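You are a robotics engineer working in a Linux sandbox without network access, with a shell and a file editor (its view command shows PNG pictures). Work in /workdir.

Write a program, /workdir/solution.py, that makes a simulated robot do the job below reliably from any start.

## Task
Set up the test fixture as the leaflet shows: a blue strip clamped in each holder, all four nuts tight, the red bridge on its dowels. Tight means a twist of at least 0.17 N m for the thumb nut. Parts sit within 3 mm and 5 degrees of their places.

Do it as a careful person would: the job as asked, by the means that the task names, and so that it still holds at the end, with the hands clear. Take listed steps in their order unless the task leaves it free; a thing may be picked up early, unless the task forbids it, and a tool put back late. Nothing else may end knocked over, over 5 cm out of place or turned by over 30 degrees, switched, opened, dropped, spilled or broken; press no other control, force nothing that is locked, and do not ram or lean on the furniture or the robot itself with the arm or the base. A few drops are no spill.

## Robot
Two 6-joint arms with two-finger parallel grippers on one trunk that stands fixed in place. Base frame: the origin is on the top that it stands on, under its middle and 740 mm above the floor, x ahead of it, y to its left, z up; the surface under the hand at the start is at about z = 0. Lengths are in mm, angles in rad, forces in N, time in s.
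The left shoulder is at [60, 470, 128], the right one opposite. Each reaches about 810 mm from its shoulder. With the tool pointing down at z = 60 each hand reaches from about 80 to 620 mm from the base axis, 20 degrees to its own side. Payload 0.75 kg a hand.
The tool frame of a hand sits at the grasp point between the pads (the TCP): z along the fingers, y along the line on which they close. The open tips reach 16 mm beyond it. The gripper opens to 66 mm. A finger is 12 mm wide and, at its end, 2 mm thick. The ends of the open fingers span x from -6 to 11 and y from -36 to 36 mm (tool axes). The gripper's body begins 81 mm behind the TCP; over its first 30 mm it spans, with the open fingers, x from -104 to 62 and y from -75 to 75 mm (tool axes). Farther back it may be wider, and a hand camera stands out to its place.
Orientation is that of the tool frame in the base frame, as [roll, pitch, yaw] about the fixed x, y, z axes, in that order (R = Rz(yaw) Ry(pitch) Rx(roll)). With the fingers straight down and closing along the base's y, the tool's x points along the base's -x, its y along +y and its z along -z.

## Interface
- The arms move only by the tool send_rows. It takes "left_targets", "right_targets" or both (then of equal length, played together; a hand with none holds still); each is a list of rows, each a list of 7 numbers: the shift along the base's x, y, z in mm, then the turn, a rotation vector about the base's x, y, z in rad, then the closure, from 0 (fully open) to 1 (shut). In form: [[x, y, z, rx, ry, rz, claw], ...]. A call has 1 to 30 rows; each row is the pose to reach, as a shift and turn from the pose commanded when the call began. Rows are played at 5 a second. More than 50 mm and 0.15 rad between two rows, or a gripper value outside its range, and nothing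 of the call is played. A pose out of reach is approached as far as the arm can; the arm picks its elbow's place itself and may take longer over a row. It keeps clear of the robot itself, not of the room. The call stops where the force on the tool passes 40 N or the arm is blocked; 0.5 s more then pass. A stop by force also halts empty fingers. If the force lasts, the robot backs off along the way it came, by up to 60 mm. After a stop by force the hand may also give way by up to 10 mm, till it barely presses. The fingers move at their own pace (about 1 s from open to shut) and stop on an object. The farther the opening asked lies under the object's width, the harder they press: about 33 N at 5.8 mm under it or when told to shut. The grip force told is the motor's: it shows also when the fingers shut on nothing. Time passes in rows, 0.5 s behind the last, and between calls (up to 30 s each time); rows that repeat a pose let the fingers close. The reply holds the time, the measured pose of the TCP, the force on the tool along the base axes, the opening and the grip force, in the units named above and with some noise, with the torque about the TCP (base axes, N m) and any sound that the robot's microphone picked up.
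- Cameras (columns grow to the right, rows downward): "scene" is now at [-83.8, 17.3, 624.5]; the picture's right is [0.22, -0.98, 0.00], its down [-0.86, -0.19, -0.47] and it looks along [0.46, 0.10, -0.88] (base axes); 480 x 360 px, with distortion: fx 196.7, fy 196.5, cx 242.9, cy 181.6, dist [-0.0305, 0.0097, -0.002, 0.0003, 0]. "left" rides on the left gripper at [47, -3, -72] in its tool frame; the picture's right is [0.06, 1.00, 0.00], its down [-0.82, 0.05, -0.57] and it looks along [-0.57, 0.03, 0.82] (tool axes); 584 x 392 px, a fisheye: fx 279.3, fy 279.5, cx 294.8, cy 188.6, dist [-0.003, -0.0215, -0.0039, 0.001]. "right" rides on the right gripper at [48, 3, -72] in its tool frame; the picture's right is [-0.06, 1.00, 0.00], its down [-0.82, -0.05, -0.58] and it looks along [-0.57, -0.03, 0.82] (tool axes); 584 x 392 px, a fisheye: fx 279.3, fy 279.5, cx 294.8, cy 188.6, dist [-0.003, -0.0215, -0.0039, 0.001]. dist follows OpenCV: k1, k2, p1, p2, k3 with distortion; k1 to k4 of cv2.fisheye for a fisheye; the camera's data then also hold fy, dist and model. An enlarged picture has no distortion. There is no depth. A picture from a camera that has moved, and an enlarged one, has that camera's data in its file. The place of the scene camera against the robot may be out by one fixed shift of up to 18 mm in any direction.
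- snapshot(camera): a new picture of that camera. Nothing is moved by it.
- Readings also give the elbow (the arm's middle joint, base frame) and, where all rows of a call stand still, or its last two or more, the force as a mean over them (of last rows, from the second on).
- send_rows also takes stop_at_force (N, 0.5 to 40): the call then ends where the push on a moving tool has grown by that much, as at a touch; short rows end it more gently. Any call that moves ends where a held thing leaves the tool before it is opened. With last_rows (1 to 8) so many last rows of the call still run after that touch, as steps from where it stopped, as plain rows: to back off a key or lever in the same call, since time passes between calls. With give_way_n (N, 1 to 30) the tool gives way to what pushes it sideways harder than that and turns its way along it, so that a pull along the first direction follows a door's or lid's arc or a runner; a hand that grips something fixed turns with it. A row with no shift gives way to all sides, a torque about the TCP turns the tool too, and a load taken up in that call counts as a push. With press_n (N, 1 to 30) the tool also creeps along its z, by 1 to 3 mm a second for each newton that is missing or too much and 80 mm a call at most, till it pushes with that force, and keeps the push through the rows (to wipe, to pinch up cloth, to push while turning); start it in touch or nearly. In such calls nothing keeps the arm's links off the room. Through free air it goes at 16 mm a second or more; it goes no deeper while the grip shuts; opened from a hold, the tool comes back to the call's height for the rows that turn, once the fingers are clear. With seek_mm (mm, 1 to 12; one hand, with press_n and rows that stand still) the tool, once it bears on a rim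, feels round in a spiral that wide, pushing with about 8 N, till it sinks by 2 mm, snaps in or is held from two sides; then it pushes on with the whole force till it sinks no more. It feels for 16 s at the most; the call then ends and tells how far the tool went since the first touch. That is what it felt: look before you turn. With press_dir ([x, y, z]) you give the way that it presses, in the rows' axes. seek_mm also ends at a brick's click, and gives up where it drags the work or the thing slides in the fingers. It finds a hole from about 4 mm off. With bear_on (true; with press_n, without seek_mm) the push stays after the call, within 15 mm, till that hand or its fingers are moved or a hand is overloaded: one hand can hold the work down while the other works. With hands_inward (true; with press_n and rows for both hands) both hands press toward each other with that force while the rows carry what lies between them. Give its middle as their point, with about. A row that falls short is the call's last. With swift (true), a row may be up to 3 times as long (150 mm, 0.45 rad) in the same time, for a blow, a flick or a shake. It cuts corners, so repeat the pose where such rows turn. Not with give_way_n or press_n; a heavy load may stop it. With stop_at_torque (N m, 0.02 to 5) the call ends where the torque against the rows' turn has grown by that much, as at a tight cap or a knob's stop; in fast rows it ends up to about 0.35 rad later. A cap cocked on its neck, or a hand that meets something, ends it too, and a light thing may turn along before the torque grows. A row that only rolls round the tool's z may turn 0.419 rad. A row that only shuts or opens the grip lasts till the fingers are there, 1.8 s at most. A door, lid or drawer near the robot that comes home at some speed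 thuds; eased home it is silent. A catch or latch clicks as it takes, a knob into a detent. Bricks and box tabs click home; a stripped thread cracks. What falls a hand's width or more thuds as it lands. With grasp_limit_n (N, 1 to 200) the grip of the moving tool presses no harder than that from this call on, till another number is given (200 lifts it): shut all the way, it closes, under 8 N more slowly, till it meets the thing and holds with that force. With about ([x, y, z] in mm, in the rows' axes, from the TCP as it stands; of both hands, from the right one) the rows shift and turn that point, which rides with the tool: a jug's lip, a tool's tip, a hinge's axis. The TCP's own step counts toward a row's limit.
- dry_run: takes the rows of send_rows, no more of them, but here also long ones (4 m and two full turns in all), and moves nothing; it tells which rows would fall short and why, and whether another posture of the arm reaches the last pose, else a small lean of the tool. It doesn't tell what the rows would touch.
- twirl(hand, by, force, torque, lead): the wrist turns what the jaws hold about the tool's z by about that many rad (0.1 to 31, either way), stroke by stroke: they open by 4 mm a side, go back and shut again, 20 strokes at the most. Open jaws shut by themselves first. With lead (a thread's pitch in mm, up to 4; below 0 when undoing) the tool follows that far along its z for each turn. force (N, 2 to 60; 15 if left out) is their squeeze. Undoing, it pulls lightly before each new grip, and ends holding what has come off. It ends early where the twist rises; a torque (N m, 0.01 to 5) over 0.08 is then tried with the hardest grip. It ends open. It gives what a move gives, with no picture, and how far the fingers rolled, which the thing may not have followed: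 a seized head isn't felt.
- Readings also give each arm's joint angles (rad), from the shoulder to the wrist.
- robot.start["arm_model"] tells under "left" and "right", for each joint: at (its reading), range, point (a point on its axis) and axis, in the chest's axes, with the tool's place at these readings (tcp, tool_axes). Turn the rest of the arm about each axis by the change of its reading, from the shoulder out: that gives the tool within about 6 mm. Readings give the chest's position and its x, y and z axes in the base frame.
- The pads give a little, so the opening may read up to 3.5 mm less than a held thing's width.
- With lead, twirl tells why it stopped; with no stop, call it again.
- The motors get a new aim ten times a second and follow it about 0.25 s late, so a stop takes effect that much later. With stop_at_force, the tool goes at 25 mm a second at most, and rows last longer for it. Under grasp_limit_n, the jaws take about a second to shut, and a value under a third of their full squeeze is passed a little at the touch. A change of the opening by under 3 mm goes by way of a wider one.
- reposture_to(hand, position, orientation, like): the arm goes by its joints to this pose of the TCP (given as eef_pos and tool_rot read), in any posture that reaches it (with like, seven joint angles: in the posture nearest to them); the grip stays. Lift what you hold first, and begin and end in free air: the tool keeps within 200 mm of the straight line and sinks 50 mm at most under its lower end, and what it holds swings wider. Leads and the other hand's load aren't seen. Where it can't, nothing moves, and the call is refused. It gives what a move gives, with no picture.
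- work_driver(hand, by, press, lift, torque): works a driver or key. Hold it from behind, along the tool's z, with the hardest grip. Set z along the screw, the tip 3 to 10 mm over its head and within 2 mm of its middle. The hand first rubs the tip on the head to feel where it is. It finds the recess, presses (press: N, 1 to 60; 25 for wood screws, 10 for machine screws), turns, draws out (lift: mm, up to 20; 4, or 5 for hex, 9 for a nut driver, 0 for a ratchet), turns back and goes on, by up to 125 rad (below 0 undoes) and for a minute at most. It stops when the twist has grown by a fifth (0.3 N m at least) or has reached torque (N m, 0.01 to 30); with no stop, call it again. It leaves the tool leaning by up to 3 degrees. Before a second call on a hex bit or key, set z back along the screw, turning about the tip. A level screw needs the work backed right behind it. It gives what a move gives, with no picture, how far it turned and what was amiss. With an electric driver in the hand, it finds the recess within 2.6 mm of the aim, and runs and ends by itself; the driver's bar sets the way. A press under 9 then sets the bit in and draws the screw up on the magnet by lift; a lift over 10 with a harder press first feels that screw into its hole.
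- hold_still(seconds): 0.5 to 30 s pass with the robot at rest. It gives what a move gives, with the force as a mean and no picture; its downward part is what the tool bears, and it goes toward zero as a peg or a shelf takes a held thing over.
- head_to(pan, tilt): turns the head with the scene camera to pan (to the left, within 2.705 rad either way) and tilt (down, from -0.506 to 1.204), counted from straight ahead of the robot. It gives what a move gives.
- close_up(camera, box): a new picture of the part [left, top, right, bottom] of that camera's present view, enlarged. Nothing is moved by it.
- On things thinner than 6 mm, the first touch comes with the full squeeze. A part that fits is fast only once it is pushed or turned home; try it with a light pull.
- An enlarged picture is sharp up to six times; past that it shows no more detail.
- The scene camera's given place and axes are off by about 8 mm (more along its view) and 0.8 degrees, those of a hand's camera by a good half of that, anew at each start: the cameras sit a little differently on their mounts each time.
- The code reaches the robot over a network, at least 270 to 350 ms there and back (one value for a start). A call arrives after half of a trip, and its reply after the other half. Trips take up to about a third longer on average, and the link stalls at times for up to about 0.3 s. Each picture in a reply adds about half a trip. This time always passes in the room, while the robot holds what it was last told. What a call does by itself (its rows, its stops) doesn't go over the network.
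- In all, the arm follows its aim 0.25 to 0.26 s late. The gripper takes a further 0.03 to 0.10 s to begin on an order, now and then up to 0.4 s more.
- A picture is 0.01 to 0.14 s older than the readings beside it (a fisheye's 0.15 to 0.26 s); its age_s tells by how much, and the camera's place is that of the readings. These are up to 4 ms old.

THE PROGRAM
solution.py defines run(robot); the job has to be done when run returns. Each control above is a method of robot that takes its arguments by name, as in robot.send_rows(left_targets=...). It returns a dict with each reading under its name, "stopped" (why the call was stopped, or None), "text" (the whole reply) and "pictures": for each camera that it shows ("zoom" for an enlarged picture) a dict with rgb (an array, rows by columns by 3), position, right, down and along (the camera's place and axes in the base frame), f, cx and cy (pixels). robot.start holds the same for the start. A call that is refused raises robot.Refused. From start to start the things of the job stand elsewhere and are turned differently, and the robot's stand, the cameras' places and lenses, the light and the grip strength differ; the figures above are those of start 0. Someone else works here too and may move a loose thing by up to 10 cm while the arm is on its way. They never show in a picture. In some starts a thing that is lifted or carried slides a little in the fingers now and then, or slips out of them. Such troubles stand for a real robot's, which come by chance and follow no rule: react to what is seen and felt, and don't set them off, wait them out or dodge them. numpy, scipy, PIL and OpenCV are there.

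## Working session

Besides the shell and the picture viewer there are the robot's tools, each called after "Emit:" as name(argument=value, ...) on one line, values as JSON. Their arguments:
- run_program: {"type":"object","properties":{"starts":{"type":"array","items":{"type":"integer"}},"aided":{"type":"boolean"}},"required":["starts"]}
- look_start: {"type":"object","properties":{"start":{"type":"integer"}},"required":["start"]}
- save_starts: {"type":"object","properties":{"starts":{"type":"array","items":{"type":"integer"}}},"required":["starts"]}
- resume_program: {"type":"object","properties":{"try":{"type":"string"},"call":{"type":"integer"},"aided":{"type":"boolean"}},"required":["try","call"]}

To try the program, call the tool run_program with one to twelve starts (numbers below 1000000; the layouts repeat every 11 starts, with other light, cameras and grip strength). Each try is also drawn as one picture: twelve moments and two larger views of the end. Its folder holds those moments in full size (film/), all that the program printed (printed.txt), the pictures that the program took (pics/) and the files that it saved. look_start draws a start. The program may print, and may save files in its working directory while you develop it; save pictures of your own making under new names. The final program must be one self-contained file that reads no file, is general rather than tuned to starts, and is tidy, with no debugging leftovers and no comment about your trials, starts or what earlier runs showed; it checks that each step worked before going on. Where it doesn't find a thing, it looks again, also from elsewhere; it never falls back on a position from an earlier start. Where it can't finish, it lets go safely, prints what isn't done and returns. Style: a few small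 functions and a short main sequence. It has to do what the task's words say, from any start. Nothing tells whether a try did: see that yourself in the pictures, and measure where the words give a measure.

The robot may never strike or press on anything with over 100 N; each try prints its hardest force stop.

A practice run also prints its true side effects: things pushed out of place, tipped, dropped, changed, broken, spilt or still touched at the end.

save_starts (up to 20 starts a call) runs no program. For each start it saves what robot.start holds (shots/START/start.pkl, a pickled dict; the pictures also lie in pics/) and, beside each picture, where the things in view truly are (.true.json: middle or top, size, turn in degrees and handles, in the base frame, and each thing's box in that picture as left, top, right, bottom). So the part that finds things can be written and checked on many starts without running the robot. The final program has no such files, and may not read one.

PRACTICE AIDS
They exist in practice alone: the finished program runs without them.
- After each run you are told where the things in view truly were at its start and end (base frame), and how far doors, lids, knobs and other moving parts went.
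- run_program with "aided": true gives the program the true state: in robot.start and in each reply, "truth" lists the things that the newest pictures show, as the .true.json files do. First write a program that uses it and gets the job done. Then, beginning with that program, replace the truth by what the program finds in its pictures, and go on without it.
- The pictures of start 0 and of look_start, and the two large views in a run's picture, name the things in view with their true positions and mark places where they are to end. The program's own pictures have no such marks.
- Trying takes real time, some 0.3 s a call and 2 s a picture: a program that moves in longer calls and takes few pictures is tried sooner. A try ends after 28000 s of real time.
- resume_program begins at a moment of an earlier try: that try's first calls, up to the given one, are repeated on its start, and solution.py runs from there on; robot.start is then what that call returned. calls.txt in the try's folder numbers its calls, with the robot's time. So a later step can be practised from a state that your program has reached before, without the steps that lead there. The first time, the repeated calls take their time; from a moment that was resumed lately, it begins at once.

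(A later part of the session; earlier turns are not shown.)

```bash
cd /workdir && f=runs/009_start6/printed.txt; grep -B4 -E "TROUBLE.*(row 9|row 8)" $f | cut -c1-135;  n=$(grep -n "===== tighten" $f | sed -n 3p | cut -d: -f1); sed -n "$((n)),$((n+26))p" $f | cut -c1-135; python3 - <<'E'
import pickle
for s in (6,9):
  d=pickle.load(open(f'/workdir/runs/009_start{s}/log.pkl','rb'))
  for l in d['log']:
    if l['call']=='send_rows':
        r=l['reply']; side='left' if 'left_targets' in l['args'] else 'right'
        if abs(r[side+'_wrist_torque'][2])>.2 or r['stopped'] or 'sound' in r['text']: print(s,l['n'],r[side+'_wrist_torque'],r[side+'_contact_force'],r[side+'_finger_gap'],r[side+'_gripper_force'],r[side+'_joint angles'][6],(r['stopped'] or '')[:70],[x for x in r['text'].split('\n') if 'sound' in x])
E
```

```text
  #634 t1025 roll r [0. 0. 0.] -> [ 76.8 -28.4  88.9] [ -0.    0.4 105.7] F [-0.5, -7.7, -1.1] gap 34.5 0.1 
  #635 t1026 grip r [0. 0. 0.] -> [ 77.9 -28.4  89. ] [ -0.    0.5 105.8] F [0.3, -6.5, -0.1] gap 23.6 31.6 
  #636 t1028 tighten r [-0.  0. -3.] -> [ 77.9 -28.4  89. ] [ -0.    0.5 105.8] F [0.3, -2.4, 4.7] gap 23.6 31.7 
  #637 t1030 roll r [0. 0. 0.] -> [ 60.1 -19.1  90.6] [  0.9   1.8 -43. ] F [-1.0, -5.8, -1.3] gap 0.0 24.0 stopped in row 9 (right han
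TROUBLE stopped in row 9 (right hand): the held thing left the tool; the commanded pose is now the measured one
--
  #736 t1209 roll r [0. 0. 0.] -> [176.  -27.7  89. ] [ -0.3  -1.5 105.2] F [0.1, -1.7, 1.5] gap 33.8 0.0 
  #737 t1210 grip r [0. 0. 0.] -> [177.9 -27.6  89. ] [ -0.6  -1.5 105.3] F [0.9, -2.5, 1.5] gap 23.1 32.0 
  #738 t1212 tighten r [-0.  0. -3.] -> [177.9 -27.6  89. ] [ -0.6  -1.5 105.3] F [1.0, 2.1, 8.5] gap 23.1 31.4 
  #739 t1214 roll r [0. 0. 0.] -> [161.6 -17.4  90.4] [  2.2   2.6 -46. ] F [-1.1, -5.9, -1.1] gap 0.1 25.0 stopped in row 9 (right han
TROUBLE stopped in row 9 (right hand): the held thing left the tool; the commanded pose is now the measured one
--
  #940 t1586 roll l [0. 0. 0.] -> [177.4  85.   66.7] [ 0.5  0.2 48. ] F [0.1, 2.1, -0.1] gap 33.6 0.1 
  #941 t1587 grip l [0. 0. 0.] -> [179.9  83.6  67.2] [-0.2  0.3 48.4] F [1.5, -3.6, -0.4] gap 23.7 31.6 
  #942 t1588 tighten l [ 0.  0. -3.] -> [179.9  83.6  67.2] [-0.2  0.3 48.4] F [4.5, -6.1, 8.3] gap 23.7 31.8 
  #943 t1591 roll l [0. 0. 0.] -> [180.2  58.2  71.1] [ -0.6  -5.5 -70.2] F [0.6, -5.6, 0.6] gap 0.1 24.5 stopped in row 8 (left hand):
TROUBLE stopped in row 8 (left hand): the force on the tool passed its limit at 56 N (the readings are from after the stop); the comman
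===== tighten
  #742 t1225 move l [-188.4 -314.4  -76.1] -> [ 79.7  88.7 151.6] [ 0.6 -1.6 48.6] F [-1.2, 9.0, -1.6] gap 35.6 0.0 
  #743 t1226 tighten l [0 0 0] -> [ 78.1  84.3 145. ] [ 0.3 -0.6 48.7] F [0.3, -1.5, 5.4] gap 35.6 0.1 
  #744 t1228 move l [ -0.4  -1.  -43.8] -> [77.3 84.4 98.2] [-0.2  0.1 48.6] F [0.2, -2.7, 2.8] gap 35.6 0.1 
  #745 close_up tighten
      fit base plate score 0.65 size 2679 d [-0.52  0.39 -0.5   0.12  0.74 -0.22] at [126.69  31.93  -0.5 ]
  #746 t1231 move l [  0.4  -0.5 -10.1] -> [75.5 83.3 90.1] [ 0.1  0.2 48.6] F [0.0, -0.9, 3.4] gap 35.6 0.1 
  #747 t1232 step_down l [ 1.4  0.3 -6.1] -> [76.4 83.  83.8] [ 0.1  0.2 48.6] F [-0.8, -1.2, 4.2] gap 35.6 0.0 
  #748 t1234 step_down l [ 0.7  0.5 -6.1] -> [77.5 84.3 78. ] [ 0.1 -0.4 48.5] F [-1.1, -0.2, 3.9] gap 35.6 0.0 
  #749 t1235 step_down l [-0.2 -0.7 -1.6] -> [77.5 84.  76.4] [ 0.1 -0.3 48.7] F [0.1, 0.2, 4.2] gap 35.6 0.1 
  #750 t1237 step_down l [-0.3 -0.4 -0.3] -> [77.7 83.4 75.3] [-0.1 -0.2 48.7] F [0.1, -3.0, 3.4] gap 35.6 0.0 
  #751 t1238 grip l [0. 0. 0.] -> [79.  83.1 75.2] [-0.2 -0.  49.1] F [1.1, -2.1, 4.1] gap 23.8 32.2 
  #752 t1239 tighten l [ 0.  0. -3.] -> [78.9 83.1 75.2] [-0.3 -0.  49.1] F [0.7, -3.5, 11.8] gap 23.8 31.5 
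  #753 t1242 roll l [0. 0. 0.] -> [76.8 79.2 74.8] [   0.3   -1.2 -105.3] F [0.6, -2.6, 3.2] gap 23.3 31.4 
stroke 0.05 [-0.4  -4.79 -1.18] [ 1.53  0.13  0.    1.93  0.04  1.01 -0.33]
  #754 t1243 tighten l [0.  0.  2.6] -> [76.9 79.2 74.8] [   0.3   -1.1 -105.2] F [0.0, -3.9, -0.2] gap 23.3 32.2 
  #755 t1245 grip l [0. 0. 0.] -> [77.  81.9 74.4] [   0.1   -0.4 -105.6] F [-0.4, -1.0, 1.4] gap 33.8 0.0 
  #756 t1247 roll l [0. 0. 0.] -> [77.5 83.2 74.1] [-0.1 -0.  48.8] F [0.4, 1.3, 2.7] gap 33.8 0.0 
  #757 t1249 grip l [0. 0. 0.] -> [78.7 82.8 74.1] [-0.3  0.  49.1] F [0.7, 0.4, 2.0] gap 23.5 32.0 
  #758 t1250 tighten l [ 0.  0. -3.] -> [78.6 82.8 74.1] [-0.3  0.  49.1] F [-0.1, -0.3, 10.8] gap 23.5 32.3 
  #759 t1253 roll l [0. 0. 0.] -> [76.7 79.7 73.8] [   0.3   -1.1 -105.4] F [-0.3, -4.2, 4.5] gap 23.3 31.9 
stroke -0.03 [-0.51 -4.27 -2.16] [ 1.53  0.13  0.    1.93  0.04  1.01 -0.33]
  #760 t1254 tighten l [0.  0.  2.6] -> [76.8 79.7 73.9] [   0.3   -1.1 -105.4] F [0.3, -4.0, 0.6] gap 23.3 32.0 
  #761 t1256 grip l [0. 0. 0.] -> [76.8 82.7 73.7] [   0.    -0.2 -105.5] F [-0.9, -1.0, 1.2] gap 34.5 0.1 
  #762 t1258 roll l [0. 0. 0.] -> [77.4 83.9 73.5] [-0.  -0.1 48.8] F [0.4, 1.1, 0.7] gap 34.5 0.0 
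  #763 t1260 grip l [0. 0. 0.] -> [79.4 83.2 73.5] [-0.1 -0.1 49.1] F [0.6, 2.3, 3.3] gap 23.4 32.0 
  #764 t1261 tighten l [ 0.  0. -3.] -> [79.4 83.2 73.5] [-0.1 -0.1 49.1] F [0.3, 2.0, 8.8] gap 23.4 31.4 
6 99 [0.21, 0.08, 0.03] [0.2, -1.1, 3.9] 0.0 10.7 0.22 stopped in row 6 (left hand): the held thing left the tool; the comman []
6 637 [0.32, -0.07, -0.03] [-1.0, -5.8, -1.3] 0.0 24.0 2.328 stopped in row 9 (right hand): the held thing left the tool; the comma []
6 739 [0.3, 0.05, -0.01] [-1.1, -5.9, -1.1] 0.1 25.0 2.162 stopped in row 9 (right hand): the held thing left the tool; the comma []
6 837 [-0.13, 0.35, 0.45] [0.4, 0.7, 2.9] 23.3 32.4 -0.283  []
6 838 [-0.31, 0.33, 0.3] [-0.2, 0.5, -0.2] 23.4 32.3 -0.297  []
6 937 [0.24, 0.04, 0.29] [-0.4, 2.1, 6.8] 22.5 32.1 -0.585  []
6 938 [-0.25, -0.15, 0.23] [-0.1, 3.6, 0.1] 22.5 31.7 -0.597  []
6 943 [0.22, 0.2, 0.0] [0.6, -5.6, 0.6] 0.1 24.5 0.023 stopped in row 8 (left hand): the force on the tool passed its limit a []
9 675 [-0.22, 0.19, 0.36] [-0.2, 8.6, -0.6] 20.4 33.5 2.384  []
9 676 [0.45, 0.01, 0.3] [-0.9, 2.9, -5.6] 20.4 33.0 2.393  []
9 777 [0.28, -0.02, 0.0] [-1.4, -7.2, -1.4] 0.0 24.0 2.175 stopped in row 9 (right hand): the held thing left the tool; the comma []
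9 850 [0.42, 0.16, 0.21] [0.6, -5.5, 5.0] 23.3 33.1 -0.307  []
9 856 [0.34, -0.1, 0.28] [-0.4, -2.2, 6.2] 23.2 32.9 -0.305  []
9 874 [-0.19, -0.28, 0.37] [-0.9, 9.4, 9.9] 22.7 33.3 -0.288  []
9 875 [-0.36, -0.26, 0.28] [0.0, 13.4, 4.3] 23.0 33.2 -0.302  []
9 956 [0.17, 0.05, 0.21] [-0.5, -0.1, 5.9] 23.2 33.2 -0.569  []
9 980 [0.42, 0.12, 0.26] [-4.1, 18.1, 20.4] 19.0 33.0 -0.559  []
9 981 [0.24, 0.07, 0.25] [-2.3, 15.5, 12.6] 19.0 33.1 -0.559  []
9 986 [0.34, 0.05, -0.03] [-1.4, 5.0, 3.7] 0.0 25.8 0.649 stopped in row 7 (left hand): the force on the tool passed its limit a []
```

```bash
cd /workdir && f=runs/009_start2/printed.txt; grep -B34 -m1 "TROUBLE it does not sit" $f | cut -c1-125; python3 - <<'E'
import pickle,collections
for s in (2,6,9):
  d=pickle.load(open(f'/workdir/runs/009_start{s}/log.pkl','rb'))
  keys=collections.Counter(k for l in d['log'] if 'reply' in l for k in l['reply'] if not k.startswith(('left_','right_')) and 'times' not in k)
  print(keys, collections.Counter(l['call'] for l in d['log']))
  print({k for l in d['log'] if 'reply' in l for t in l['reply'].get('truth',[]) for k in t})
  if s==2:
    for l in d['log']:
      if l['call']=='close_up' and 150<l['n']<200: print(l['n'],[(t['centre'],t['tilt']) for t in l['reply']['truth'] if t['name'] in('test strip','strip holder') and t['centre'][1]>0])
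E
```

```text
  #157 t271 step_down r [ 0.3 -0.8 -0.8] -> [127.4  51.7  84.5] [ 0.5  0.1 -0.7] F [1.0, 22.8, 1.2] gap 17.8 32.8 
  #158 t272 step_down r [ 0.4 -0.1  0. ] -> [128.8  51.4  84.5] [ 0.6 -0.3 -0.6] F [1.8, 20.0, 0.8] gap 17.8 33.2 
  #159 t274 step_down r [-0.7  0.  -0. ] -> [128.7  51.4  84.7] [ 0.5 -0.3 -0.7] F [0.4, 7.1, -2.1] gap 17.8 32.5 
  #160 t275 step_down r [-0.6  0.  -0. ] -> [127.5  51.6  85.1] [ 0.7  0.1 -0.7] F [0.9, 6.6, -2.6] gap 17.8 32.9 
  #161 close_up see_held
      fit base plate score 0.59 size 2777 d [ 0.22 -0.04 -0.14  0.08 -0.01 -0.01] at [124.98  -6.62  -0.14]
      fit strip score 0.99 size 348 d [ 0.47  0.03 -0.06 -0.14  0.01 -0.02] at [125.12  51.75  72.31]
  #162 t278 step_down r [ 0.2 -0.2 -3.3] -> [127.4  52.3  85.6] [ 0.8 -0.  -0.4] F [2.5, 17.8, 1.1] gap 17.8 33.6 
  #163 t279 step_down r [ 0.  -0.7 -3.6] -> [127.2  51.1  82.2] [ 0.6  0.1 -0.5] F [1.5, 16.9, 2.4] gap 17.8 33.2 
  #164 t281 step_down r [ 0.3  0.2 -0.9] -> [127.2  51.   82.2] [ 0.6  0.1 -0.5] F [0.1, 6.3, -0.6] gap 17.8 32.5 
  #165 t282 step_down r [ 0.3  0.3 -0.9] -> [127.2  51.   82.2] [ 0.6  0.1 -0.5] F [0.7, 9.9, 1.2] gap 17.8 33.0 
  #166 t284 step_down r [ 0.3  0.3 -0.9] -> [127.2  51.5  82.2] [ 0.7  0.  -0.5] F [0.6, 6.1, 0.0] gap 17.8 33.0 
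  #167 t285 step_down r [ 0.2 -0.1 -0.8] -> [127.4  51.4  82.1] [ 0.7  0.  -0.8] F [-0.2, 4.8, 1.0] gap 17.8 33.0 
  #168 t286 step_down r [ 0. -0. -3.] -> [128.9  52.   79.1] [ 1.1 -0.4 -0.7] F [1.6, 12.0, 3.4] gap 17.8 33.6 
    [ 1.55  0.68  4.91  0.8  -0.71 -0.08] 3.4
  #169 t288 step_down r [-0.9 -0.4 -3.1] -> [128.8  51.4  76.1] [ 1.1 -0.2 -1. ] F [3.1, 17.7, 5.9] gap 17.8 33.1 
    [ 1.4   0.09  1.91  0.79 -0.55 -0.4 ] 5.9
  #170 t289 step_down r [-0.  0. -3.] -> [128.7  51.5  76.1] [ 1.3 -0.2 -0.9] F [1.4, 14.3, 9.4] gap 17.8 33.3 
    [ 1.31  0.28  1.98  1.02 -0.55 -0.35] 9.4
  #171 t291 step_down r [-0.  0. -3.] -> [128.8  51.5  76.1] [ 1.4 -0.2 -1. ] F [1.7, 13.1, 10.9] gap 17.8 33.0 
    [ 1.32  0.29  1.98  1.08 -0.55 -0.35] 10.9
  #172 t298 wiggle r [ 0. -0.  0.] -> [128.3  52.1  75.9] [ 1.7  0.  -0.8] F [0.0, -2.8, 5.0] gap 17.8 33.1 
  #173 t299 step_down r [-0.  0. -3.] -> [128.3  52.1  75.8] [ 1.7  0.  -0.8] F [0.9, 2.8, 7.3] gap 17.8 32.8 
    [ 0.77  0.98  1.62  1.43 -0.33 -0.24] 7.3
  #174 t301 step_down r [-0.  0. -3.] -> [128.2  52.2  75.8] [ 1.7  0.  -0.8] F [2.0, 9.8, 12.8] gap 17.8 33.2 
    [ 0.67  1.09  1.62  1.43 -0.33 -0.24] 12.8
  #175 t302 step_down r [-0.  0. -3.] -> [128.2  52.2  75.8] [ 1.8  0.  -0.8] F [0.3, 2.2, 16.7] gap 17.8 33.3 
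    [ 0.71  1.09  1.62  1.49 -0.33 -0.25] 16.7
  #176 t304 grip r [0. 0. 0.] -> [128.3  55.2  71.7] [ 2.4 -0.1 -0.9] F [0.1, 5.1, 8.5] gap 32.4 0.1 
  #177 t306 move r [ 0.3  0.1 55. ] -> [127.7  48.7 101. ] [-0.6  0.2 -0.9] F [0.0, 0.2, -8.0] gap 32.7 0.1 
  #178 close_up check_seat
      fit base plate score 0.59 size 3744 d [ 0.15  0.39  0.09  0.14 -0.1  -0.02] at [124.91  -6.19   0.09]
      fit strip score 1.01 size 399 d [ 0.92  0.18  2.19 -0.06 -1.58 -0.23] at [126.29  51.6   63.39]
seated strip [ 0.92  0.18  2.19 -0.06 -1.57 -0.23] 1.01
TROUBLE it does not sit in its place
Counter({'stopped': 289, 'text': 289, 'truth': 289, 'pictures': 289, 'time': 239, "right joints allow a turn about the tool's z of": 239, 'chest position': 239, 'chest axes': 239, 'head pan, tilt': 239, 'every row is in reach': 12, 'stopped in row 8 (right hand)': 1}) Counter({'send_rows': 239, 'fit': 119, 'close_up': 38, 'dry_run': 12})
{'centre', 'size', 'name', 'tilt', 'yaw', 'foot_top_z'}
161 [([120.0, 58.0, 55.0], 0), ([120.0, 58.0, 73.0], 0)]
178 [([120.0, 58.0, 55.0], 0), ([121.0, 58.0, 64.0], 2)]
182 [([120.0, 58.0, 55.0], 0), ([121.0, 58.0, 64.0], 2)]
183 [([120.0, 58.0, 55.0], 0), ([121.0, 58.0, 64.0], 2)]
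189 [([120.0, 58.0, 55.0], 0), ([121.0, 58.0, 64.0], 2)]
191 [([120.0, 58.0, 55.0], 0), ([121.0, 58.0, 64.0], 2)]
199 [([120.0, 58.0, 55.0], 0), ([120.0, 61.0, 101.0], 1), ([121.0, 58.0, 64.0], 2)]
Counter({'stopped': 992, 'text': 992, 'truth': 992, 'pictures': 992, 'time': 848, 'chest position': 848, 'chest axes': 848, 'head pan, tilt': 848, "right joints allow a turn about the tool's z of": 481, "left joints allow a turn about the tool's z of": 363, 'every row is in reach': 44, 'stops so far': 43, 'left hand would fall short': 16, 'stopped in row 9 (right hand)': 2, 'stopped in row 6 (left hand)': 1, 'stopped in row 8 (left hand)': 1}) Counter({'send_rows': 844, 'fit': 186, 'close_up': 84, 'dry_run': 60, 'reposture_to': 4})
{'centre', 'size', 'name', 'tilt', 'yaw', 'foot_top_z'}
Counter({'stopped': 1025, 'text': 1025, 'truth': 1025, 'pictures': 1025, 'time': 885, 'chest position': 885, 'chest axes': 885, 'head pan, tilt': 885, "right joints allow a turn about the tool's z of": 506, "left joints allow a turn about the tool's z of": 375, 'every row is in reach': 34, 'stops so far': 33, 'right hand would fall short': 16, 'stopped in row 9 (right hand)': 1, 'stopped in row 7 (left hand)': 1}) Counter({'send_rows': 881, 'fit': 202, 'close_up': 90, 'dry_run': 50, 'reposture_to': 4})
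{'centre', 'size', 'name', 'tilt', 'yaw', 'foot_top_z'}
```

```bash
cd /workdir && wc -l src/*.py && cat build.sh && cat src/a_vision.py
```

```text
  314 src/a_vision.py
  183 src/b_arm.py
  310 src/c_job.py
   47 src/z_dev.py
  854 total
#!/bin/bash
cd /workdir
if [ "$1" = final ]; then cat src/a_vision.py src/b_arm.py src/c_job.py > solution.py; else cat src/a_vision.py src/b_arm.py src/c_job.py src/z_dev.py $1 > solution.py; fi
cat src/a_vision.py src/b_arm.py src/c_job.py > tools/sol.py
python3 -c "import solution"
"""Sets up the test fixture: holders, strips, clamp discs, thumb nuts and bridge.

Every thing has a wire model that is fitted to the edges in a picture. The bolted-down
base plate serves as the reference by which the cameras and the arms are calibrated.
Poses are 4 x 4 matrices, in mm. A part's origin is under its middle, x along its length.
"""
from dataclasses import dataclass

import cv2
import numpy as np
from numpy.linalg import inv, norm, solve
from scipy.spatial.transform import Rotation

# ---------------------------------------------------------------- poses

SIGNS = (1, -1)
DOWN = np.diag([-1.0, 1, -1, 1])


def pose(shift=(0, 0, 0), turn=(0, 0, 0)):
    T = np.eye(4)
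    T[:3, :3], T[:3, 3] = Rotation.from_rotvec(turn).as_matrix(), shift
    return T


def pose6(x):
    return pose(x[:3], x[3:])


def vector6(T):
    return np.r_[T[:3, 3], Rotation.from_matrix(T[:3, :3]).as_rotvec()]


def offset(A, B):
    """Shift and turn, in base axes, that take pose B to pose A."""
    return np.r_[A[:3, 3] - B[:3, 3], vector6(A @ inv(B))[3:]]


def upright(place, yaw=0.0):
    return pose(place, (0, 0, yaw))


def raised(T, by):
    return pose((0, 0, by)) @ T


def yaw_of(T):
    return np.arctan2(T[1, 0], T[0, 0])


def apply(T, points):
    return np.asarray(points) @ T[:3, :3].T + T[:3, 3]


def unit(v):
    return v / (norm(v, axis=-1, keepdims=True) + 1e-12)


def doubt(mm, rad):
    """Covariance of a pose."""
    return np.diag(np.r_[np.ones(3) * mm, np.ones(3) * rad] ** 2)


# ---------------------------------------------------------------- models

class Solid:
    """A convex body between two polygons, with points sampled along its edges."""

    def __init__(self, low, high, hole=False):
        n = len(low)
        after = np.roll(np.arange(n), -1)
        anchors = np.vstack([low, low[0], high[0]])
        normals = unit(np.vstack([np.cross(high[after] - low, high - low[after]), [[0, 0, 1]] * 2]))
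        normals *= np.sign(((anchors - (low + high).mean(0) / 2) * normals).sum(1))[:, None]
        self.hole, self.normals, self.levels = hole, normals, (normals * anchors).sum(1)
        edges = [(high[i], high[after[i]], i, n + 1, False) for i in range(n)]
        if not hole:
            edges += [(low[i], low[after[i]], i, n, False) for i in range(n)]
            edges += [(low[i], high[i], i, (i - 1) % n, n > 4) for i in range(n)]
        rows = []
        for a, b, *faces in edges:
            count = max(1, int(norm(b - a) / 1.5))
            rows += [[*(a + (b - a) * (k + .5) / count), *(b - a) / count, *faces] for k in range(count)]
        rows = np.array(rows)
        self.samples, self.faces, self.round = rows[:, :6], rows[:, 6:8].astype(int), rows[:, 8] > 0

    def facing(self, eye):
        """The samples (point, step along the edge) that are turned to the eye."""
        front = (self.normals @ eye > self.levels)[self.faces]
        outer = np.where(self.round, front[:, 0] != front[:, 1], front.any(1))
        return self.samples[front[:, 1] if self.hole else outer]

    def hides(self, eye, points, margin):
        slope = (points - eye) @ self.normals.T + 1e-9
        t = (self.levels + margin - self.normals @ eye) / slope
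        return np.where(slope < 0, t, 0).max(1) < np.where(slope > 0, t, 1).min(1).clip(max=1)


def prism(outline, z0, z1, hole=False):
    return Solid(*(np.c_[outline, np.full(len(outline), z)] for z in (z0, z1)), hole)


def rectangle(x0, x1, y0, y1):
    return np.array([[x0, y0], [x1, y0], [x1, y1], [x0, y1]], float)


def block(x, y, z0, z1, length, width):
    return prism(rectangle(x - length / 2, x + length / 2, y - width / 2, y + width / 2), z0, z1)


def rod(x, y, z0, z1, diameter, hole=False):
    n = 20 if diameter < 14 else 60
    angles = np.arange(n) * 2 * np.pi / n
    radius = diameter / 2 / np.cos(np.pi / n)
    return prism(np.c_[x + radius * np.cos(angles), y + radius * np.sin(angles)], z0, z1, hole)


def finger_tips(gap, back=30):
    """The last `back` mm of both fingers, in the tool frame."""
    def section(s, h):
        inner, outer = gap / 2 + .1 + .099 * h, gap / 2 + 1.96 + .447 * h
        return np.c_[rectangle(-1.4 - .361 * h, 8.4 + .197 * h, s * inner, s * outer), np.full(4, 16 - h)]
    return [Solid(section(s, back), section(s, 0)) for s in SIGNS]


def whole_fingers(gap):
    return finger_tips(gap, 60) + [block(0, s * (gap / 2 + 21), -55, -38, 54, 32) for s in SIGNS]


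PLATE_TOP = 14
PADS = ((52, 22), (-58, 44))  # y and top of the low and of the high pad
STUDS = [(50 * s, y, z) for y, z in PADS for s in SIGNS]


@dataclass
class Hold:
    """A way to pinch a part: its width there, the place of the fingertips and the hand's yaw."""
    width: float
    place: tuple
    yaw: float = 0


@dataclass(eq=False)
class Kind:
    name: str
    solids: list
    top: float           # height of the face by which it is recognised
    holds: tuple = ()
    round: bool = False
    entry: float = 0     # height over its seat at which it meets its studs, pins or dowels
    rests_at: float = 0  # usual height of what it is laid out on
    span: float = 0      # from its middle to the farthest hole or end that has to fit
    tint: tuple = None   # weights of red, green and blue that make it stand out
    least: float = .5    # score from which a fit is believed


PLATE = Kind("base plate", top=PLATE_TOP, solids=(
    [block(0, 0, 0, PLATE_TOP, 169.4, 235.3)]
    + [block(0, y, PLATE_TOP, z - .2, 123.1, 33.1) for y, z in PADS]
    + [rod(x, y, z, z + 32.8, 5.7) for x, y, z in STUDS]
    + [rod(x, y, z + 32.8, z + 38.7, 4.8) for x, y, z in STUDS]
    + [rod(0, PADS[0][0] + 31 * s, PLATE_TOP, 28.6, 5.6) for s in SIGNS]))
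HOLDER = Kind("strip holder", top=19.8, entry=39.5, span=50, solids=(
    [block(50.3 * s, 0, 0, 19.8, 23.1, 35.8) for s in SIGNS]
    + [block(0, 0, 0, 10, 77.4, 35.8), block(0, 0, 10, 17.1, 77.4, 14)]
    + [rod(50 * s, 0, 0, 19.8, 7.4, hole=True) for s in SIGNS]
    + [rod(24 * s, 12.05 * t, 10, 21.1, 4) for s in SIGNS for t in SIGNS]),
    holds=(Hold(36, (0, 0, 3.5)), Hold(52, (0, 15, 13), np.pi / 2)))
STRIP = Kind("strip", top=2.3, entry=5, rests_at=20, span=24, tint=(-1, 0, 1), least=.78,
             solids=[block(0, 0, 0, 2.3, 75.9, 18.9)], holds=(Hold(19, (0, 0, -2.5)),))
DISC = Kind("clamp disc", top=9, round=True, entry=19.5, rests_at=4, holds=(Hold(34, (0, 0, 2.5)),),
            solids=[rod(0, 0, .3, 9, 33.8), rod(0, 0, 0, 9, 8.85, hole=True)])
NUT = Kind("thumb nut", top=15, round=True, entry=6, rests_at=4, holds=(Hold(24.5, (0, 0, 3.5)),),
           solids=[rod(0, 0, 2.8, 15, 24.5), rod(0, 0, 0, 15, 6.25, hole=True)])
BRIDGE = Kind("bridge", top=45, entry=15, span=31, tint=(1, -1, 0), least=.6, solids=(
    [block(0, 0, 36.4, 45, 77.8, 25.9), rod(0, 0, 0, 45, 10, hole=True)]
    + [rod(31 * s, 0, .2, 36.4, 15.7) for s in SIGNS]), holds=(Hold(26, (0, 0, 35)),))


# ---------------------------------------------------------------- seeing

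def edge_map(rgb, tint=None):
    """Edge strength (0 to 1) times cosine and sine of twice the angle of the edge's normal."""
    image = cv2.GaussianBlur(rgb.astype(np.float32), (0, 0), .8) + 40
    if tint:
        image = np.dstack([.5 * (image @ tint) / cv2.GaussianBlur(image.mean(2), (0, 0), 8)] * 3)
    else:
        image = np.log(image)
    z = ((cv2.Scharr(image, -1, 1, 0) + 1j * cv2.Scharr(image, -1, 0, 1)) ** 2).mean(2) / 32 ** 2
    z *= cv2.dilate(image.mean(2), np.ones((9, 9))) > .02
    z /= cv2.dilate(abs(z), np.ones((5, 5))) + .015 ** 2
    return np.dstack([z.real, z.imag]).astype(np.float32)


def doubled(normals):
    return np.c_[normals[:, 0] ** 2 - normals[:, 1] ** 2, 2 * normals[:, 0] * normals[:, 1]]


def correlate(image, template):
    return cv2.filter2D(image.astype(np.float32), -1, template, borderType=cv2.BORDER_CONSTANT)


@dataclass
class Fit:
    pose: np.ndarray
    cov: np.ndarray
    score: float  # share of the visible outline that lies on edges
    size: float   # pixels of visible outline


class View:
    """An enlarged picture and its camera's pose. A body is a pair (solids, pose)."""

    def __init__(self, picture):
        self.rgb, self.f, self.centre = picture["rgb"], picture["f"], (picture["cx"], picture["cy"])
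        axes = Rotation.from_matrix(np.c_[picture["right"], picture["down"], picture["along"]])
        self.camera = pose(picture["position"], axes.as_rotvec())
        self.edges = None

    def pixels(self, T, points):
        p = apply(inv(self.camera) @ T, points)
        return self.f * p[..., :2] / np.maximum(p[..., 2:], 1) + self.centre

    def inside(self, uv):
        return ((uv > 3) & (uv < np.array(self.rgb.shape[1::-1]) - 4)).all(-1)

    def response(self, uv, normals, blur=0):
        edges = cv2.GaussianBlur(self.edges, (0, 0), blur) if blur else self.edges
        return (cv2.remap(edges, uv.astype(np.float32), None, cv2.INTER_LINEAR) * doubled(normals)).sum(-1)

    def outline(self, bodies, T, cover):
        """Visible edge samples of bodies that are given in the frame T; cover may hide them."""
        eye, seen = self.camera[:3, 3], []
        for solids, B in bodies:
            samples = np.vstack([solid.facing(apply(inv(T @ B), eye)) for solid in solids])
            seen.append(np.c_[apply(B, samples[:, :3]), samples[:, 3:] @ B[:3, :3].T])
        seen = np.vstack(seen)
        seen = seen[self.inside(self.pixels(T, seen[:, :3]))]
        for solids, B, margin in [(s, T @ B, -.15) for s, B in bodies] + [(s, B, .4) for s, B in cover]:
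            local = apply(inv(B), eye), apply(inv(B) @ T, seen[:, :3])
            seen = seen[~np.any([solid.hides(*local, margin) for solid in solids if not solid.hole], 0)]
        return seen

    def project(self, T, samples):
        """Pixels, normals and weights of samples, and how they move along the normals with T."""
        points = samples[:, :3]
        uv = self.pixels(T, points)
        along = self.pixels(T, points + samples[:, 3:]) - uv
        normals = unit(along[:, ::-1] * [1, -1])
        slopes = [((self.pixels(T @ pose6(d), points) - uv) * normals).sum(1) / 1e-4 for d in np.eye(6) * 1e-4]
        return uv, normals, np.minimum(norm(along, axis=1) / 3, 1), np.stack(slopes, 1)

    def search(self, samples, T, cov):
        """A rough correction of T: random trials that narrow in on ever sharper edge maps."""
        rng, samples = np.random.default_rng(0), samples[::max(1, len(samples) // 300)]
        _, normals, weights, _ = self.project(T, samples)
        trials = rng.multivariate_normal(np.zeros(6), cov, 1500)
        for blur in (6, 5, 4, 3, 3, 2, 2, 1.5):
            turned = samples[:, :3] @ Rotation.from_rotvec(-trials[:, 3:]).as_matrix()
            uv = self.pixels(T, turned + trials[:, None, :3])
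            best = trials[np.argsort(-self.response(uv, normals, blur).clip(0, .8 / blur) @ weights)[:50]]
            noise = rng.multivariate_normal(np.zeros(6), .3 * np.cov(best.T) + 1e-4 * blur * cov, 1500)
            trials = np.vstack([best, np.repeat(best, 30, 0) + noise * rng.uniform(0, 1.3, (1500, 1))])
        return best[0]

    def refine(self, bodies, guess, cov, cover, x):
        """Pulls the outline onto the nearest edges, beginning with the correction x of the guess."""
        for reach in (3, 2, 1.4, 1, 1):
            T = guess @ pose6(x)
            samples = self.outline(bodies, T, cover)
            if len(samples) < 20:
                return Fit(guess, cov, 0, 0)
            uv, normals, weights, J = self.project(T, samples)
            steps = np.arange(-4 * reach, 4 * reach + .1, .5)[:, None]
            strength, dx = self.response(uv + steps[..., None] * normals, normals).clip(0) ** 2, np.zeros(6)
            for _ in range(15):
                pull = strength * np.exp(-.5 * ((steps - J @ dx) / reach) ** 2) + 1e-12
                trust = weights * pull.sum(0) / (pull.sum(0) + 1) / reach ** 2
                info = J.T @ (J * trust[:, None]) + inv(cov)
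                dx = solve(info, J.T @ (trust * (pull * steps).sum(0) / pull.sum(0)) - solve(cov, x))
            x = vector6(pose6(x) @ pose6(dx))
        return Fit(guess @ pose6(x), inv(info), trust.sum() / weights.sum() / .68, 3 * weights.sum())

    def fit(self, bodies, guess, cov, cover=(), tint=None):
        """The pose near the guess at which the bodies' outline best matches the picture."""
        self.edges = edge_map(self.rgb, tint)
        samples = self.outline(bodies, guess, cover)
        starts = [np.zeros(6)] + ([self.search(samples, guess, cov)] if len(samples) >= 20 else [])
        return max((self.refine(bodies, guess, cov, cover, x) for x in starts), key=lambda fit: fit.score)

    def fit_part(self, kind, guess, cov, cover=()):
        return self.fit([(kind.solids, np.eye(4))], guess, cov, cover, kind.tint)

    def candidates(self, kind, foot, middle, half=260, count=6):
        """Upright poses at which the picture, seen as from above, is most like the part's top."""
        x, y = np.meshgrid(*(np.arange(-half, half + 1) + m for m in middle[:2]))
        uv = self.pixels(np.eye(4), np.dstack([x, y, np.full(x.shape, foot + kind.top)]))
        plan = cv2.remap(self.rgb, uv.astype(np.float32), None, cv2.INTER_LINEAR, borderMode=cv2.BORDER_REPLICATE)
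        edges = cv2.GaussianBlur(edge_map(plan, kind.tint) * self.inside(uv)[..., None], (0, 0), 1)
        rim = np.vstack([solid.samples for solid in kind.solids])
        rim = rim[(abs(rim[:, 2] - kind.top) < .1) & (rim[:, 5] == 0)]
        size = int(norm(rim[:, :2], axis=1).max()) + 2
        yaws, matches = [0] if kind.round else np.arange(-np.pi / 2, np.pi / 2, 3 / size), []
        for yaw in yaws:
            turn, template = upright((0, 0, 0), yaw), np.zeros((2 * size + 1, 2 * size + 1, 2), np.float32)
            u, v, _ = np.round(apply(turn, rim[:, :3]) + size).astype(int).T
            np.add.at(template, (v, u), -doubled(unit(apply(turn, rim[:, 3:]))) / len(rim))
            matches.append(correlate(edges[..., 0], template[..., 0]) + correlate(edges[..., 1], template[..., 1]))
        best, found = np.max(matches, 0), []
        while len(found) < count and best.max() > .2:
            v, u = np.unravel_index(best.argmax(), best.shape)
            found.append(upright((x[v, u], y[v, u], foot), yaws[np.argmax([m[v, u] for m in matches])]))
            cv2.circle(best, (int(u), int(v)), 12, 0, -1)
        return found
```

```bash
cd /workdir && cat src/b_arm.py src/z_dev.py
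```

```text
# ---------------------------------------------------------------- the arms

JOINTS = [0, 1, 3, 4, 5, 6]
OPENING = 66
FINGERTIP = 16  # beyond the tool's origin
WRIST = (0, 0, -200)
HAND_BOX = [110, 0, 480, 260]


class Trouble(Exception):
    """A step did not work."""


class Arm:
    """One arm, moved in true poses: it learns by how much its readings and its camera's mount are off."""

    def __init__(self, robot, side):
        self.robot, self.side, self.sign = robot, side, 1 if side == "left" else -1
        self.reply, self.opening = robot.start, OPENING
        model, chest = robot.start["arm_model"][side], robot.start["chest position"]
        self.zero, self.axes = np.array(model["at"])[JOINTS], unit(np.array(model["axis"])[JOINTS])
        self.points = np.array(model["point"])[JOINTS] + chest
        self.tool = pose(np.add(model["tcp"], chest), Rotation.from_matrix(model["tool_axes"]).inv().as_rotvec())
        self.roll_axis = self.reading()[:3, 2]  # as commanded, that is without the sag
        self.given_mount = None
        self.errors = np.zeros(15)  # of the six joints, the camera's mount and the place of the base
        self.cov = np.diag(np.repeat([.007, .04, 4, .008, 16, 1], [3, 3, 3, 3, 2, 1]) ** 2)

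    def read(self, name):
        return np.array(self.reply[f"{self.side}_{name}"])

    def reading(self):
        return pose(self.read("eef_pos"), Rotation.from_euler("xyz", self.read("tool_rot")).as_rotvec())

    def chain(self, angles):
        """The tool's pose and its Jacobian."""
        T, axes, points = np.eye(4), [], []
        for axis, point, turn in zip(self.axes, self.points, angles - self.zero):
            axes.append(T[:3, :3] @ axis)
            points.append(apply(T, point))
            T = T @ pose(point, axis * turn) @ pose(-point)
        T = T @ self.tool
        return T, np.c_[np.cross(axes, T[:3, 3] - points), axes].T

    def correction(self, angles, errors):
        """What takes a pose as read to the true one."""
        return pose(errors[12:]) @ self.chain(angles + errors[:6])[0] @ inv(self.chain(angles)[0])

    def true_pose(self, errors=None):
        errors = self.errors if errors is None else errors
        return self.correction(self.read("joint angles")[JOINTS], errors) @ self.reading()

    def reading_for(self, goal):
        angles = self.read("joint angles")[JOINTS]
        for _ in range(25):
            now, J = self.chain(angles + self.errors[:6])
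            step = solve(J, offset(goal, pose(self.errors[12:]) @ now))
            angles = angles + step * .3 / max(.3, abs(step).max())
        return inv(self.correction(angles, self.errors)) @ goal

    def heading(self, T):
        """The yaw with an unturned wrist."""
        return np.arctan2(T[1, 3] - self.points[1, 1], T[0, 3] - self.points[1, 0])

    def stretch(self, T):
        return norm(apply(T, WRIST) - self.points[1])

    # Seeing

    def mount(self, errors):
        return self.given_mount @ pose6(errors[6:12])

    def fingers(self):
        return whole_fingers(self.read("finger_gap")), self.true_pose()

    def look(self):
        view = View(self.robot.close_up(camera=self.side, box=HAND_BOX)["pictures"]["zoom"])
        self.given_mount = inv(self.reading()) @ view.camera
        view.camera = self.true_pose() @ self.mount(self.errors)
        return view

    def learn(self, view, bodies, predict, cover):
        """A Kalman step from bodies whose pose before the camera should be predict(errors)."""
        self.cov[:6, :6] += np.diag(np.repeat([.0007, .0015], 3) ** 2)
        expected = predict(self.errors)
        H = np.stack([vector6(inv(expected) @ predict(self.errors + d)) / 1e-5 for d in np.eye(15) * 1e-5], 1)
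        spread = H @ self.cov @ H.T
        fit = view.fit(bodies, view.camera @ expected, 1.5 * spread + doubt(.7, .003), cover)
        if fit.score < .33:
            return False
        gain = self.cov @ H.T @ inv(spread + 4 * fit.cov)
        self.errors = self.errors + gain @ vector6(inv(view.camera @ expected) @ fit.pose)
        self.cov = self.cov - gain @ (spread + 4 * fit.cov) @ gain.T
        view.camera = self.true_pose() @ self.mount(self.errors)
        return True

    def learn_mount(self, view):
        return self.learn(view, [(finger_tips(OPENING), np.eye(4))], lambda errors: inv(self.mount(errors)), ())

    def learn_place(self, view, bench, cover=()):
        def plate(errors):
            return inv(self.true_pose(errors) @ self.mount(errors)) @ bench.plate
        return self.learn(view, bench.built, plate, [self.fingers(), *cover])

    # Moving

    def rows_to(self, goal, step):
        """Rows along a straight line; the yaw never passes through facing away from the bench's middle."""
        inward = upright((0, 0, 0), -self.sign * np.pi / 2)
        start, end = self.reading(), self.reading_for(goal)
        a, b = (Rotation.from_matrix((inward.T @ T @ DOWN)[:3, :3]).as_euler("xyz") for T in (start, end))
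        shift = end[:3, 3] - start[:3, 3]
        count = int(min(28, max(norm(shift) / step, norm(b - a) / .13))) + 1
        rows = []
        for share in np.arange(1, count + 1) / count:
            turned = inward @ pose(turn=Rotation.from_euler("xyz", a + share * (b - a)).as_rotvec()) @ DOWN
            rows.append([*(share * shift), *offset(turned, start)[3:]])
        return rows

    def targets(self, rows):
        claw = 1 - self.opening / OPENING
        return {f"{self.side}_targets": [[float(v) for v in (*row, claw)] for row in rows]}

    def send(self, rows, **options):
        self.reply = self.robot.send_rows(**self.targets([*rows, rows[-1]]), **options)
        self.roll_axis = apply(pose(turn=rows[-1][3:]), self.roll_axis)
        if self.reply["stopped"] or "out of reach" in self.reply["text"]:
            raise Trouble(self.reply["stopped"] or "the hand does not get there")

    def move(self, goal, step=25):
        self.send(self.rows_to(goal, step))

    def reposture(self, goal):
        """Commands a pose outright, so that the roll axis is known exactly."""
        aim = self.reading_for(goal)
        self.reply = self.robot.reposture_to(
            hand=self.side, position=aim[:3, 3].tolist(), like=self.read("joint angles").tolist(),
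            orientation=Rotation.from_matrix(aim[:3, :3]).as_euler("xyz").tolist())
        self.roll_axis = aim[:3, 2]

    def sway(self, dx, dy, down=0, yaw=0):
        """A row that takes the fingertips sideways by the wrist alone, as it sticks less than the elbow."""
        lever = -self.reading()[:3, :3] @ WRIST
        tilt = np.array([dy, -dx, 0]) / (FINGERTIP - lever[2])
        return np.r_[np.cross(tilt, lever) - (0, 0, down), tilt + (0, 0, yaw)]

    def grip(self, opening, **options):
        self.opening = opening
        self.send([np.zeros(6)], **options)

    def roll(self, by):
        count = int(abs(by) / .35) + 1
        self.send([(0, 0, 0, *(self.roll_axis * by * (k + 1) / count)) for k in range(count)])

    def reaches(self, goal):
        if self.stretch(goal) > 565:
            return False
        rows = [self.rows_to(T, 50)[-1] for T in (*self.route(goal, 130), raised(goal, -15))]
        return "short" not in self.robot.dry_run(**self.targets(rows))["text"]

    def rise(self, height):
        for _ in range(3):
            now = self.true_pose()
            if now[2, 3] < height - 8:
                self.move(raised(now, height - now[2, 3] + 8), step=15)

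    def route(self, goal, height):
        """Waypoints over the fixture and round the camera's mast."""
        a, b = (raised(T, max(0, height - T[2, 3])) for T in (self.true_pose(), goal))
        ahead = [pose((140 - T[0, 3], 0, 0)) @ T for T in (a, b) if T[0, 3] < 50 and abs(T[1, 3]) < 220]
        return [*ahead, b] if norm(a[:2, 3] - b[:2, 3]) > 40 else [b]

    def travel(self, goal, height=130):
        self.rise(height)
        for waypoint in self.route(goal, height):
            self.move(waypoint)
        if goal[2, 3] < height:
            self.move(goal, step=12)

    def park(self):
        self.travel(upright((260, 400 * self.sign, 220), -.4 * self.sign) @ DOWN)


# ---- development wrapper
import pickle as _pk, time as _time, sys as _sys
np.set_printoptions(precision=2, suppress=True, linewidth=200)
_run, _fit, _N, _LOG, _ARMS = run, View.fit, [0], [], {}
_ainit = Arm.__init__
def _ai(self, robot, side):
    _ainit(self, robot, side); _ARMS[side] = self
Arm.__init__ = _ai
def _dfit(self, bodies, guess, cov, cover=(), tint=None):
    f = _fit(self, bodies, guess, cov, cover, tint)
    name = next((k.name for k in (PLATE, HOLDER, STRIP, DISC, NUT, BRIDGE) if k.solids is bodies[0][0]), "fingers")
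    print(f"      fit {name} score {f.score:.2f} size {f.size:.0f} d", offset(f.pose, guess) * [1, 1, 1, 57.3, 57.3, 57.3], "at", f.pose[:3, 3])
    if not hasattr(self, "_im"):
        self._im, self._k, self._n = cv2.resize(self.rgb[..., ::-1], None, fx=1.5, fy=1.5, interpolation=cv2.INTER_CUBIC), 0, _N[0]
    P = self.outline(bodies, f.pose, cover)[:, :3]
    for u in np.round((self.pixels(f.pose, P) + .5) * 1.5 - .5).astype(int):
        self._im[u[1], u[0]] = [(0, 0, 255), (0, 255, 0), (255, 0, 255), (255, 255, 0)][self._k % 4]
    self._k += 1
    cv2.imwrite(f"fit_{self._n:04d}.png", self._im)
    _LOG.append(dict(call="fit", n=self._n, name=name, camera=self.camera.copy(), guess=guess, cov=cov, fit=vars(f), who=_sys._getframe(2).f_code.co_name))
    return f
View.fit = _dfit
class _Spy:
    def __init__(s, r): s._r, s.start, s.Refused = r, r.start, r.Refused
    def __getattr__(s, name):
        def call(**k):
            r = getattr(s._r, name)(**k); _N[0] += 1
            _LOG.append(dict(call=name, n=_N[0], args=k, reply=r))
            side = next((x for x in ("left", "right") if x + "_targets" in k or k.get("hand") == x), None)
            who = _sys._getframe(2).f_code.co_name
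            if name == "dry_run": print(f"  #{_N[0]} dry", r["text"][:200])
            elif side:
                a = _ARMS[side]; a.reply = r; T = a.true_pose()
                print(f"  #{_N[0]} t{r['time']:.0f} {who} {side[0]}", np.array(k.get(side + "_targets", [[0] * 3])[-1][:3]).round(1), "->", T[:3, 3].round(1), Rotation.from_matrix((T @ DOWN)[:3, :3]).as_euler("xyz", degrees=True).round(1), "F", r[side + "_contact_force"], "gap", r[side + "_finger_gap"], r[side + "_gripper_force"], r["stopped"] or "", *[l for l in r["text"].split("\n") if not l.startswith(("left_", "right_", "left joints", "right joints", "chest", "head", "time", "stop"))])
            else: print(f"  #{_N[0]} {name} {who}")
            return r
        return call
def run(robot):
    try:
        _run(_Spy(robot))
    except Exception:
        import traceback; traceback.print_exc(file=_sys.stdout)
    finally:
        _pk.dump(dict(start=robot.start, log=_LOG), open("log.pkl", "wb"))
        print(" " * 2500)
```

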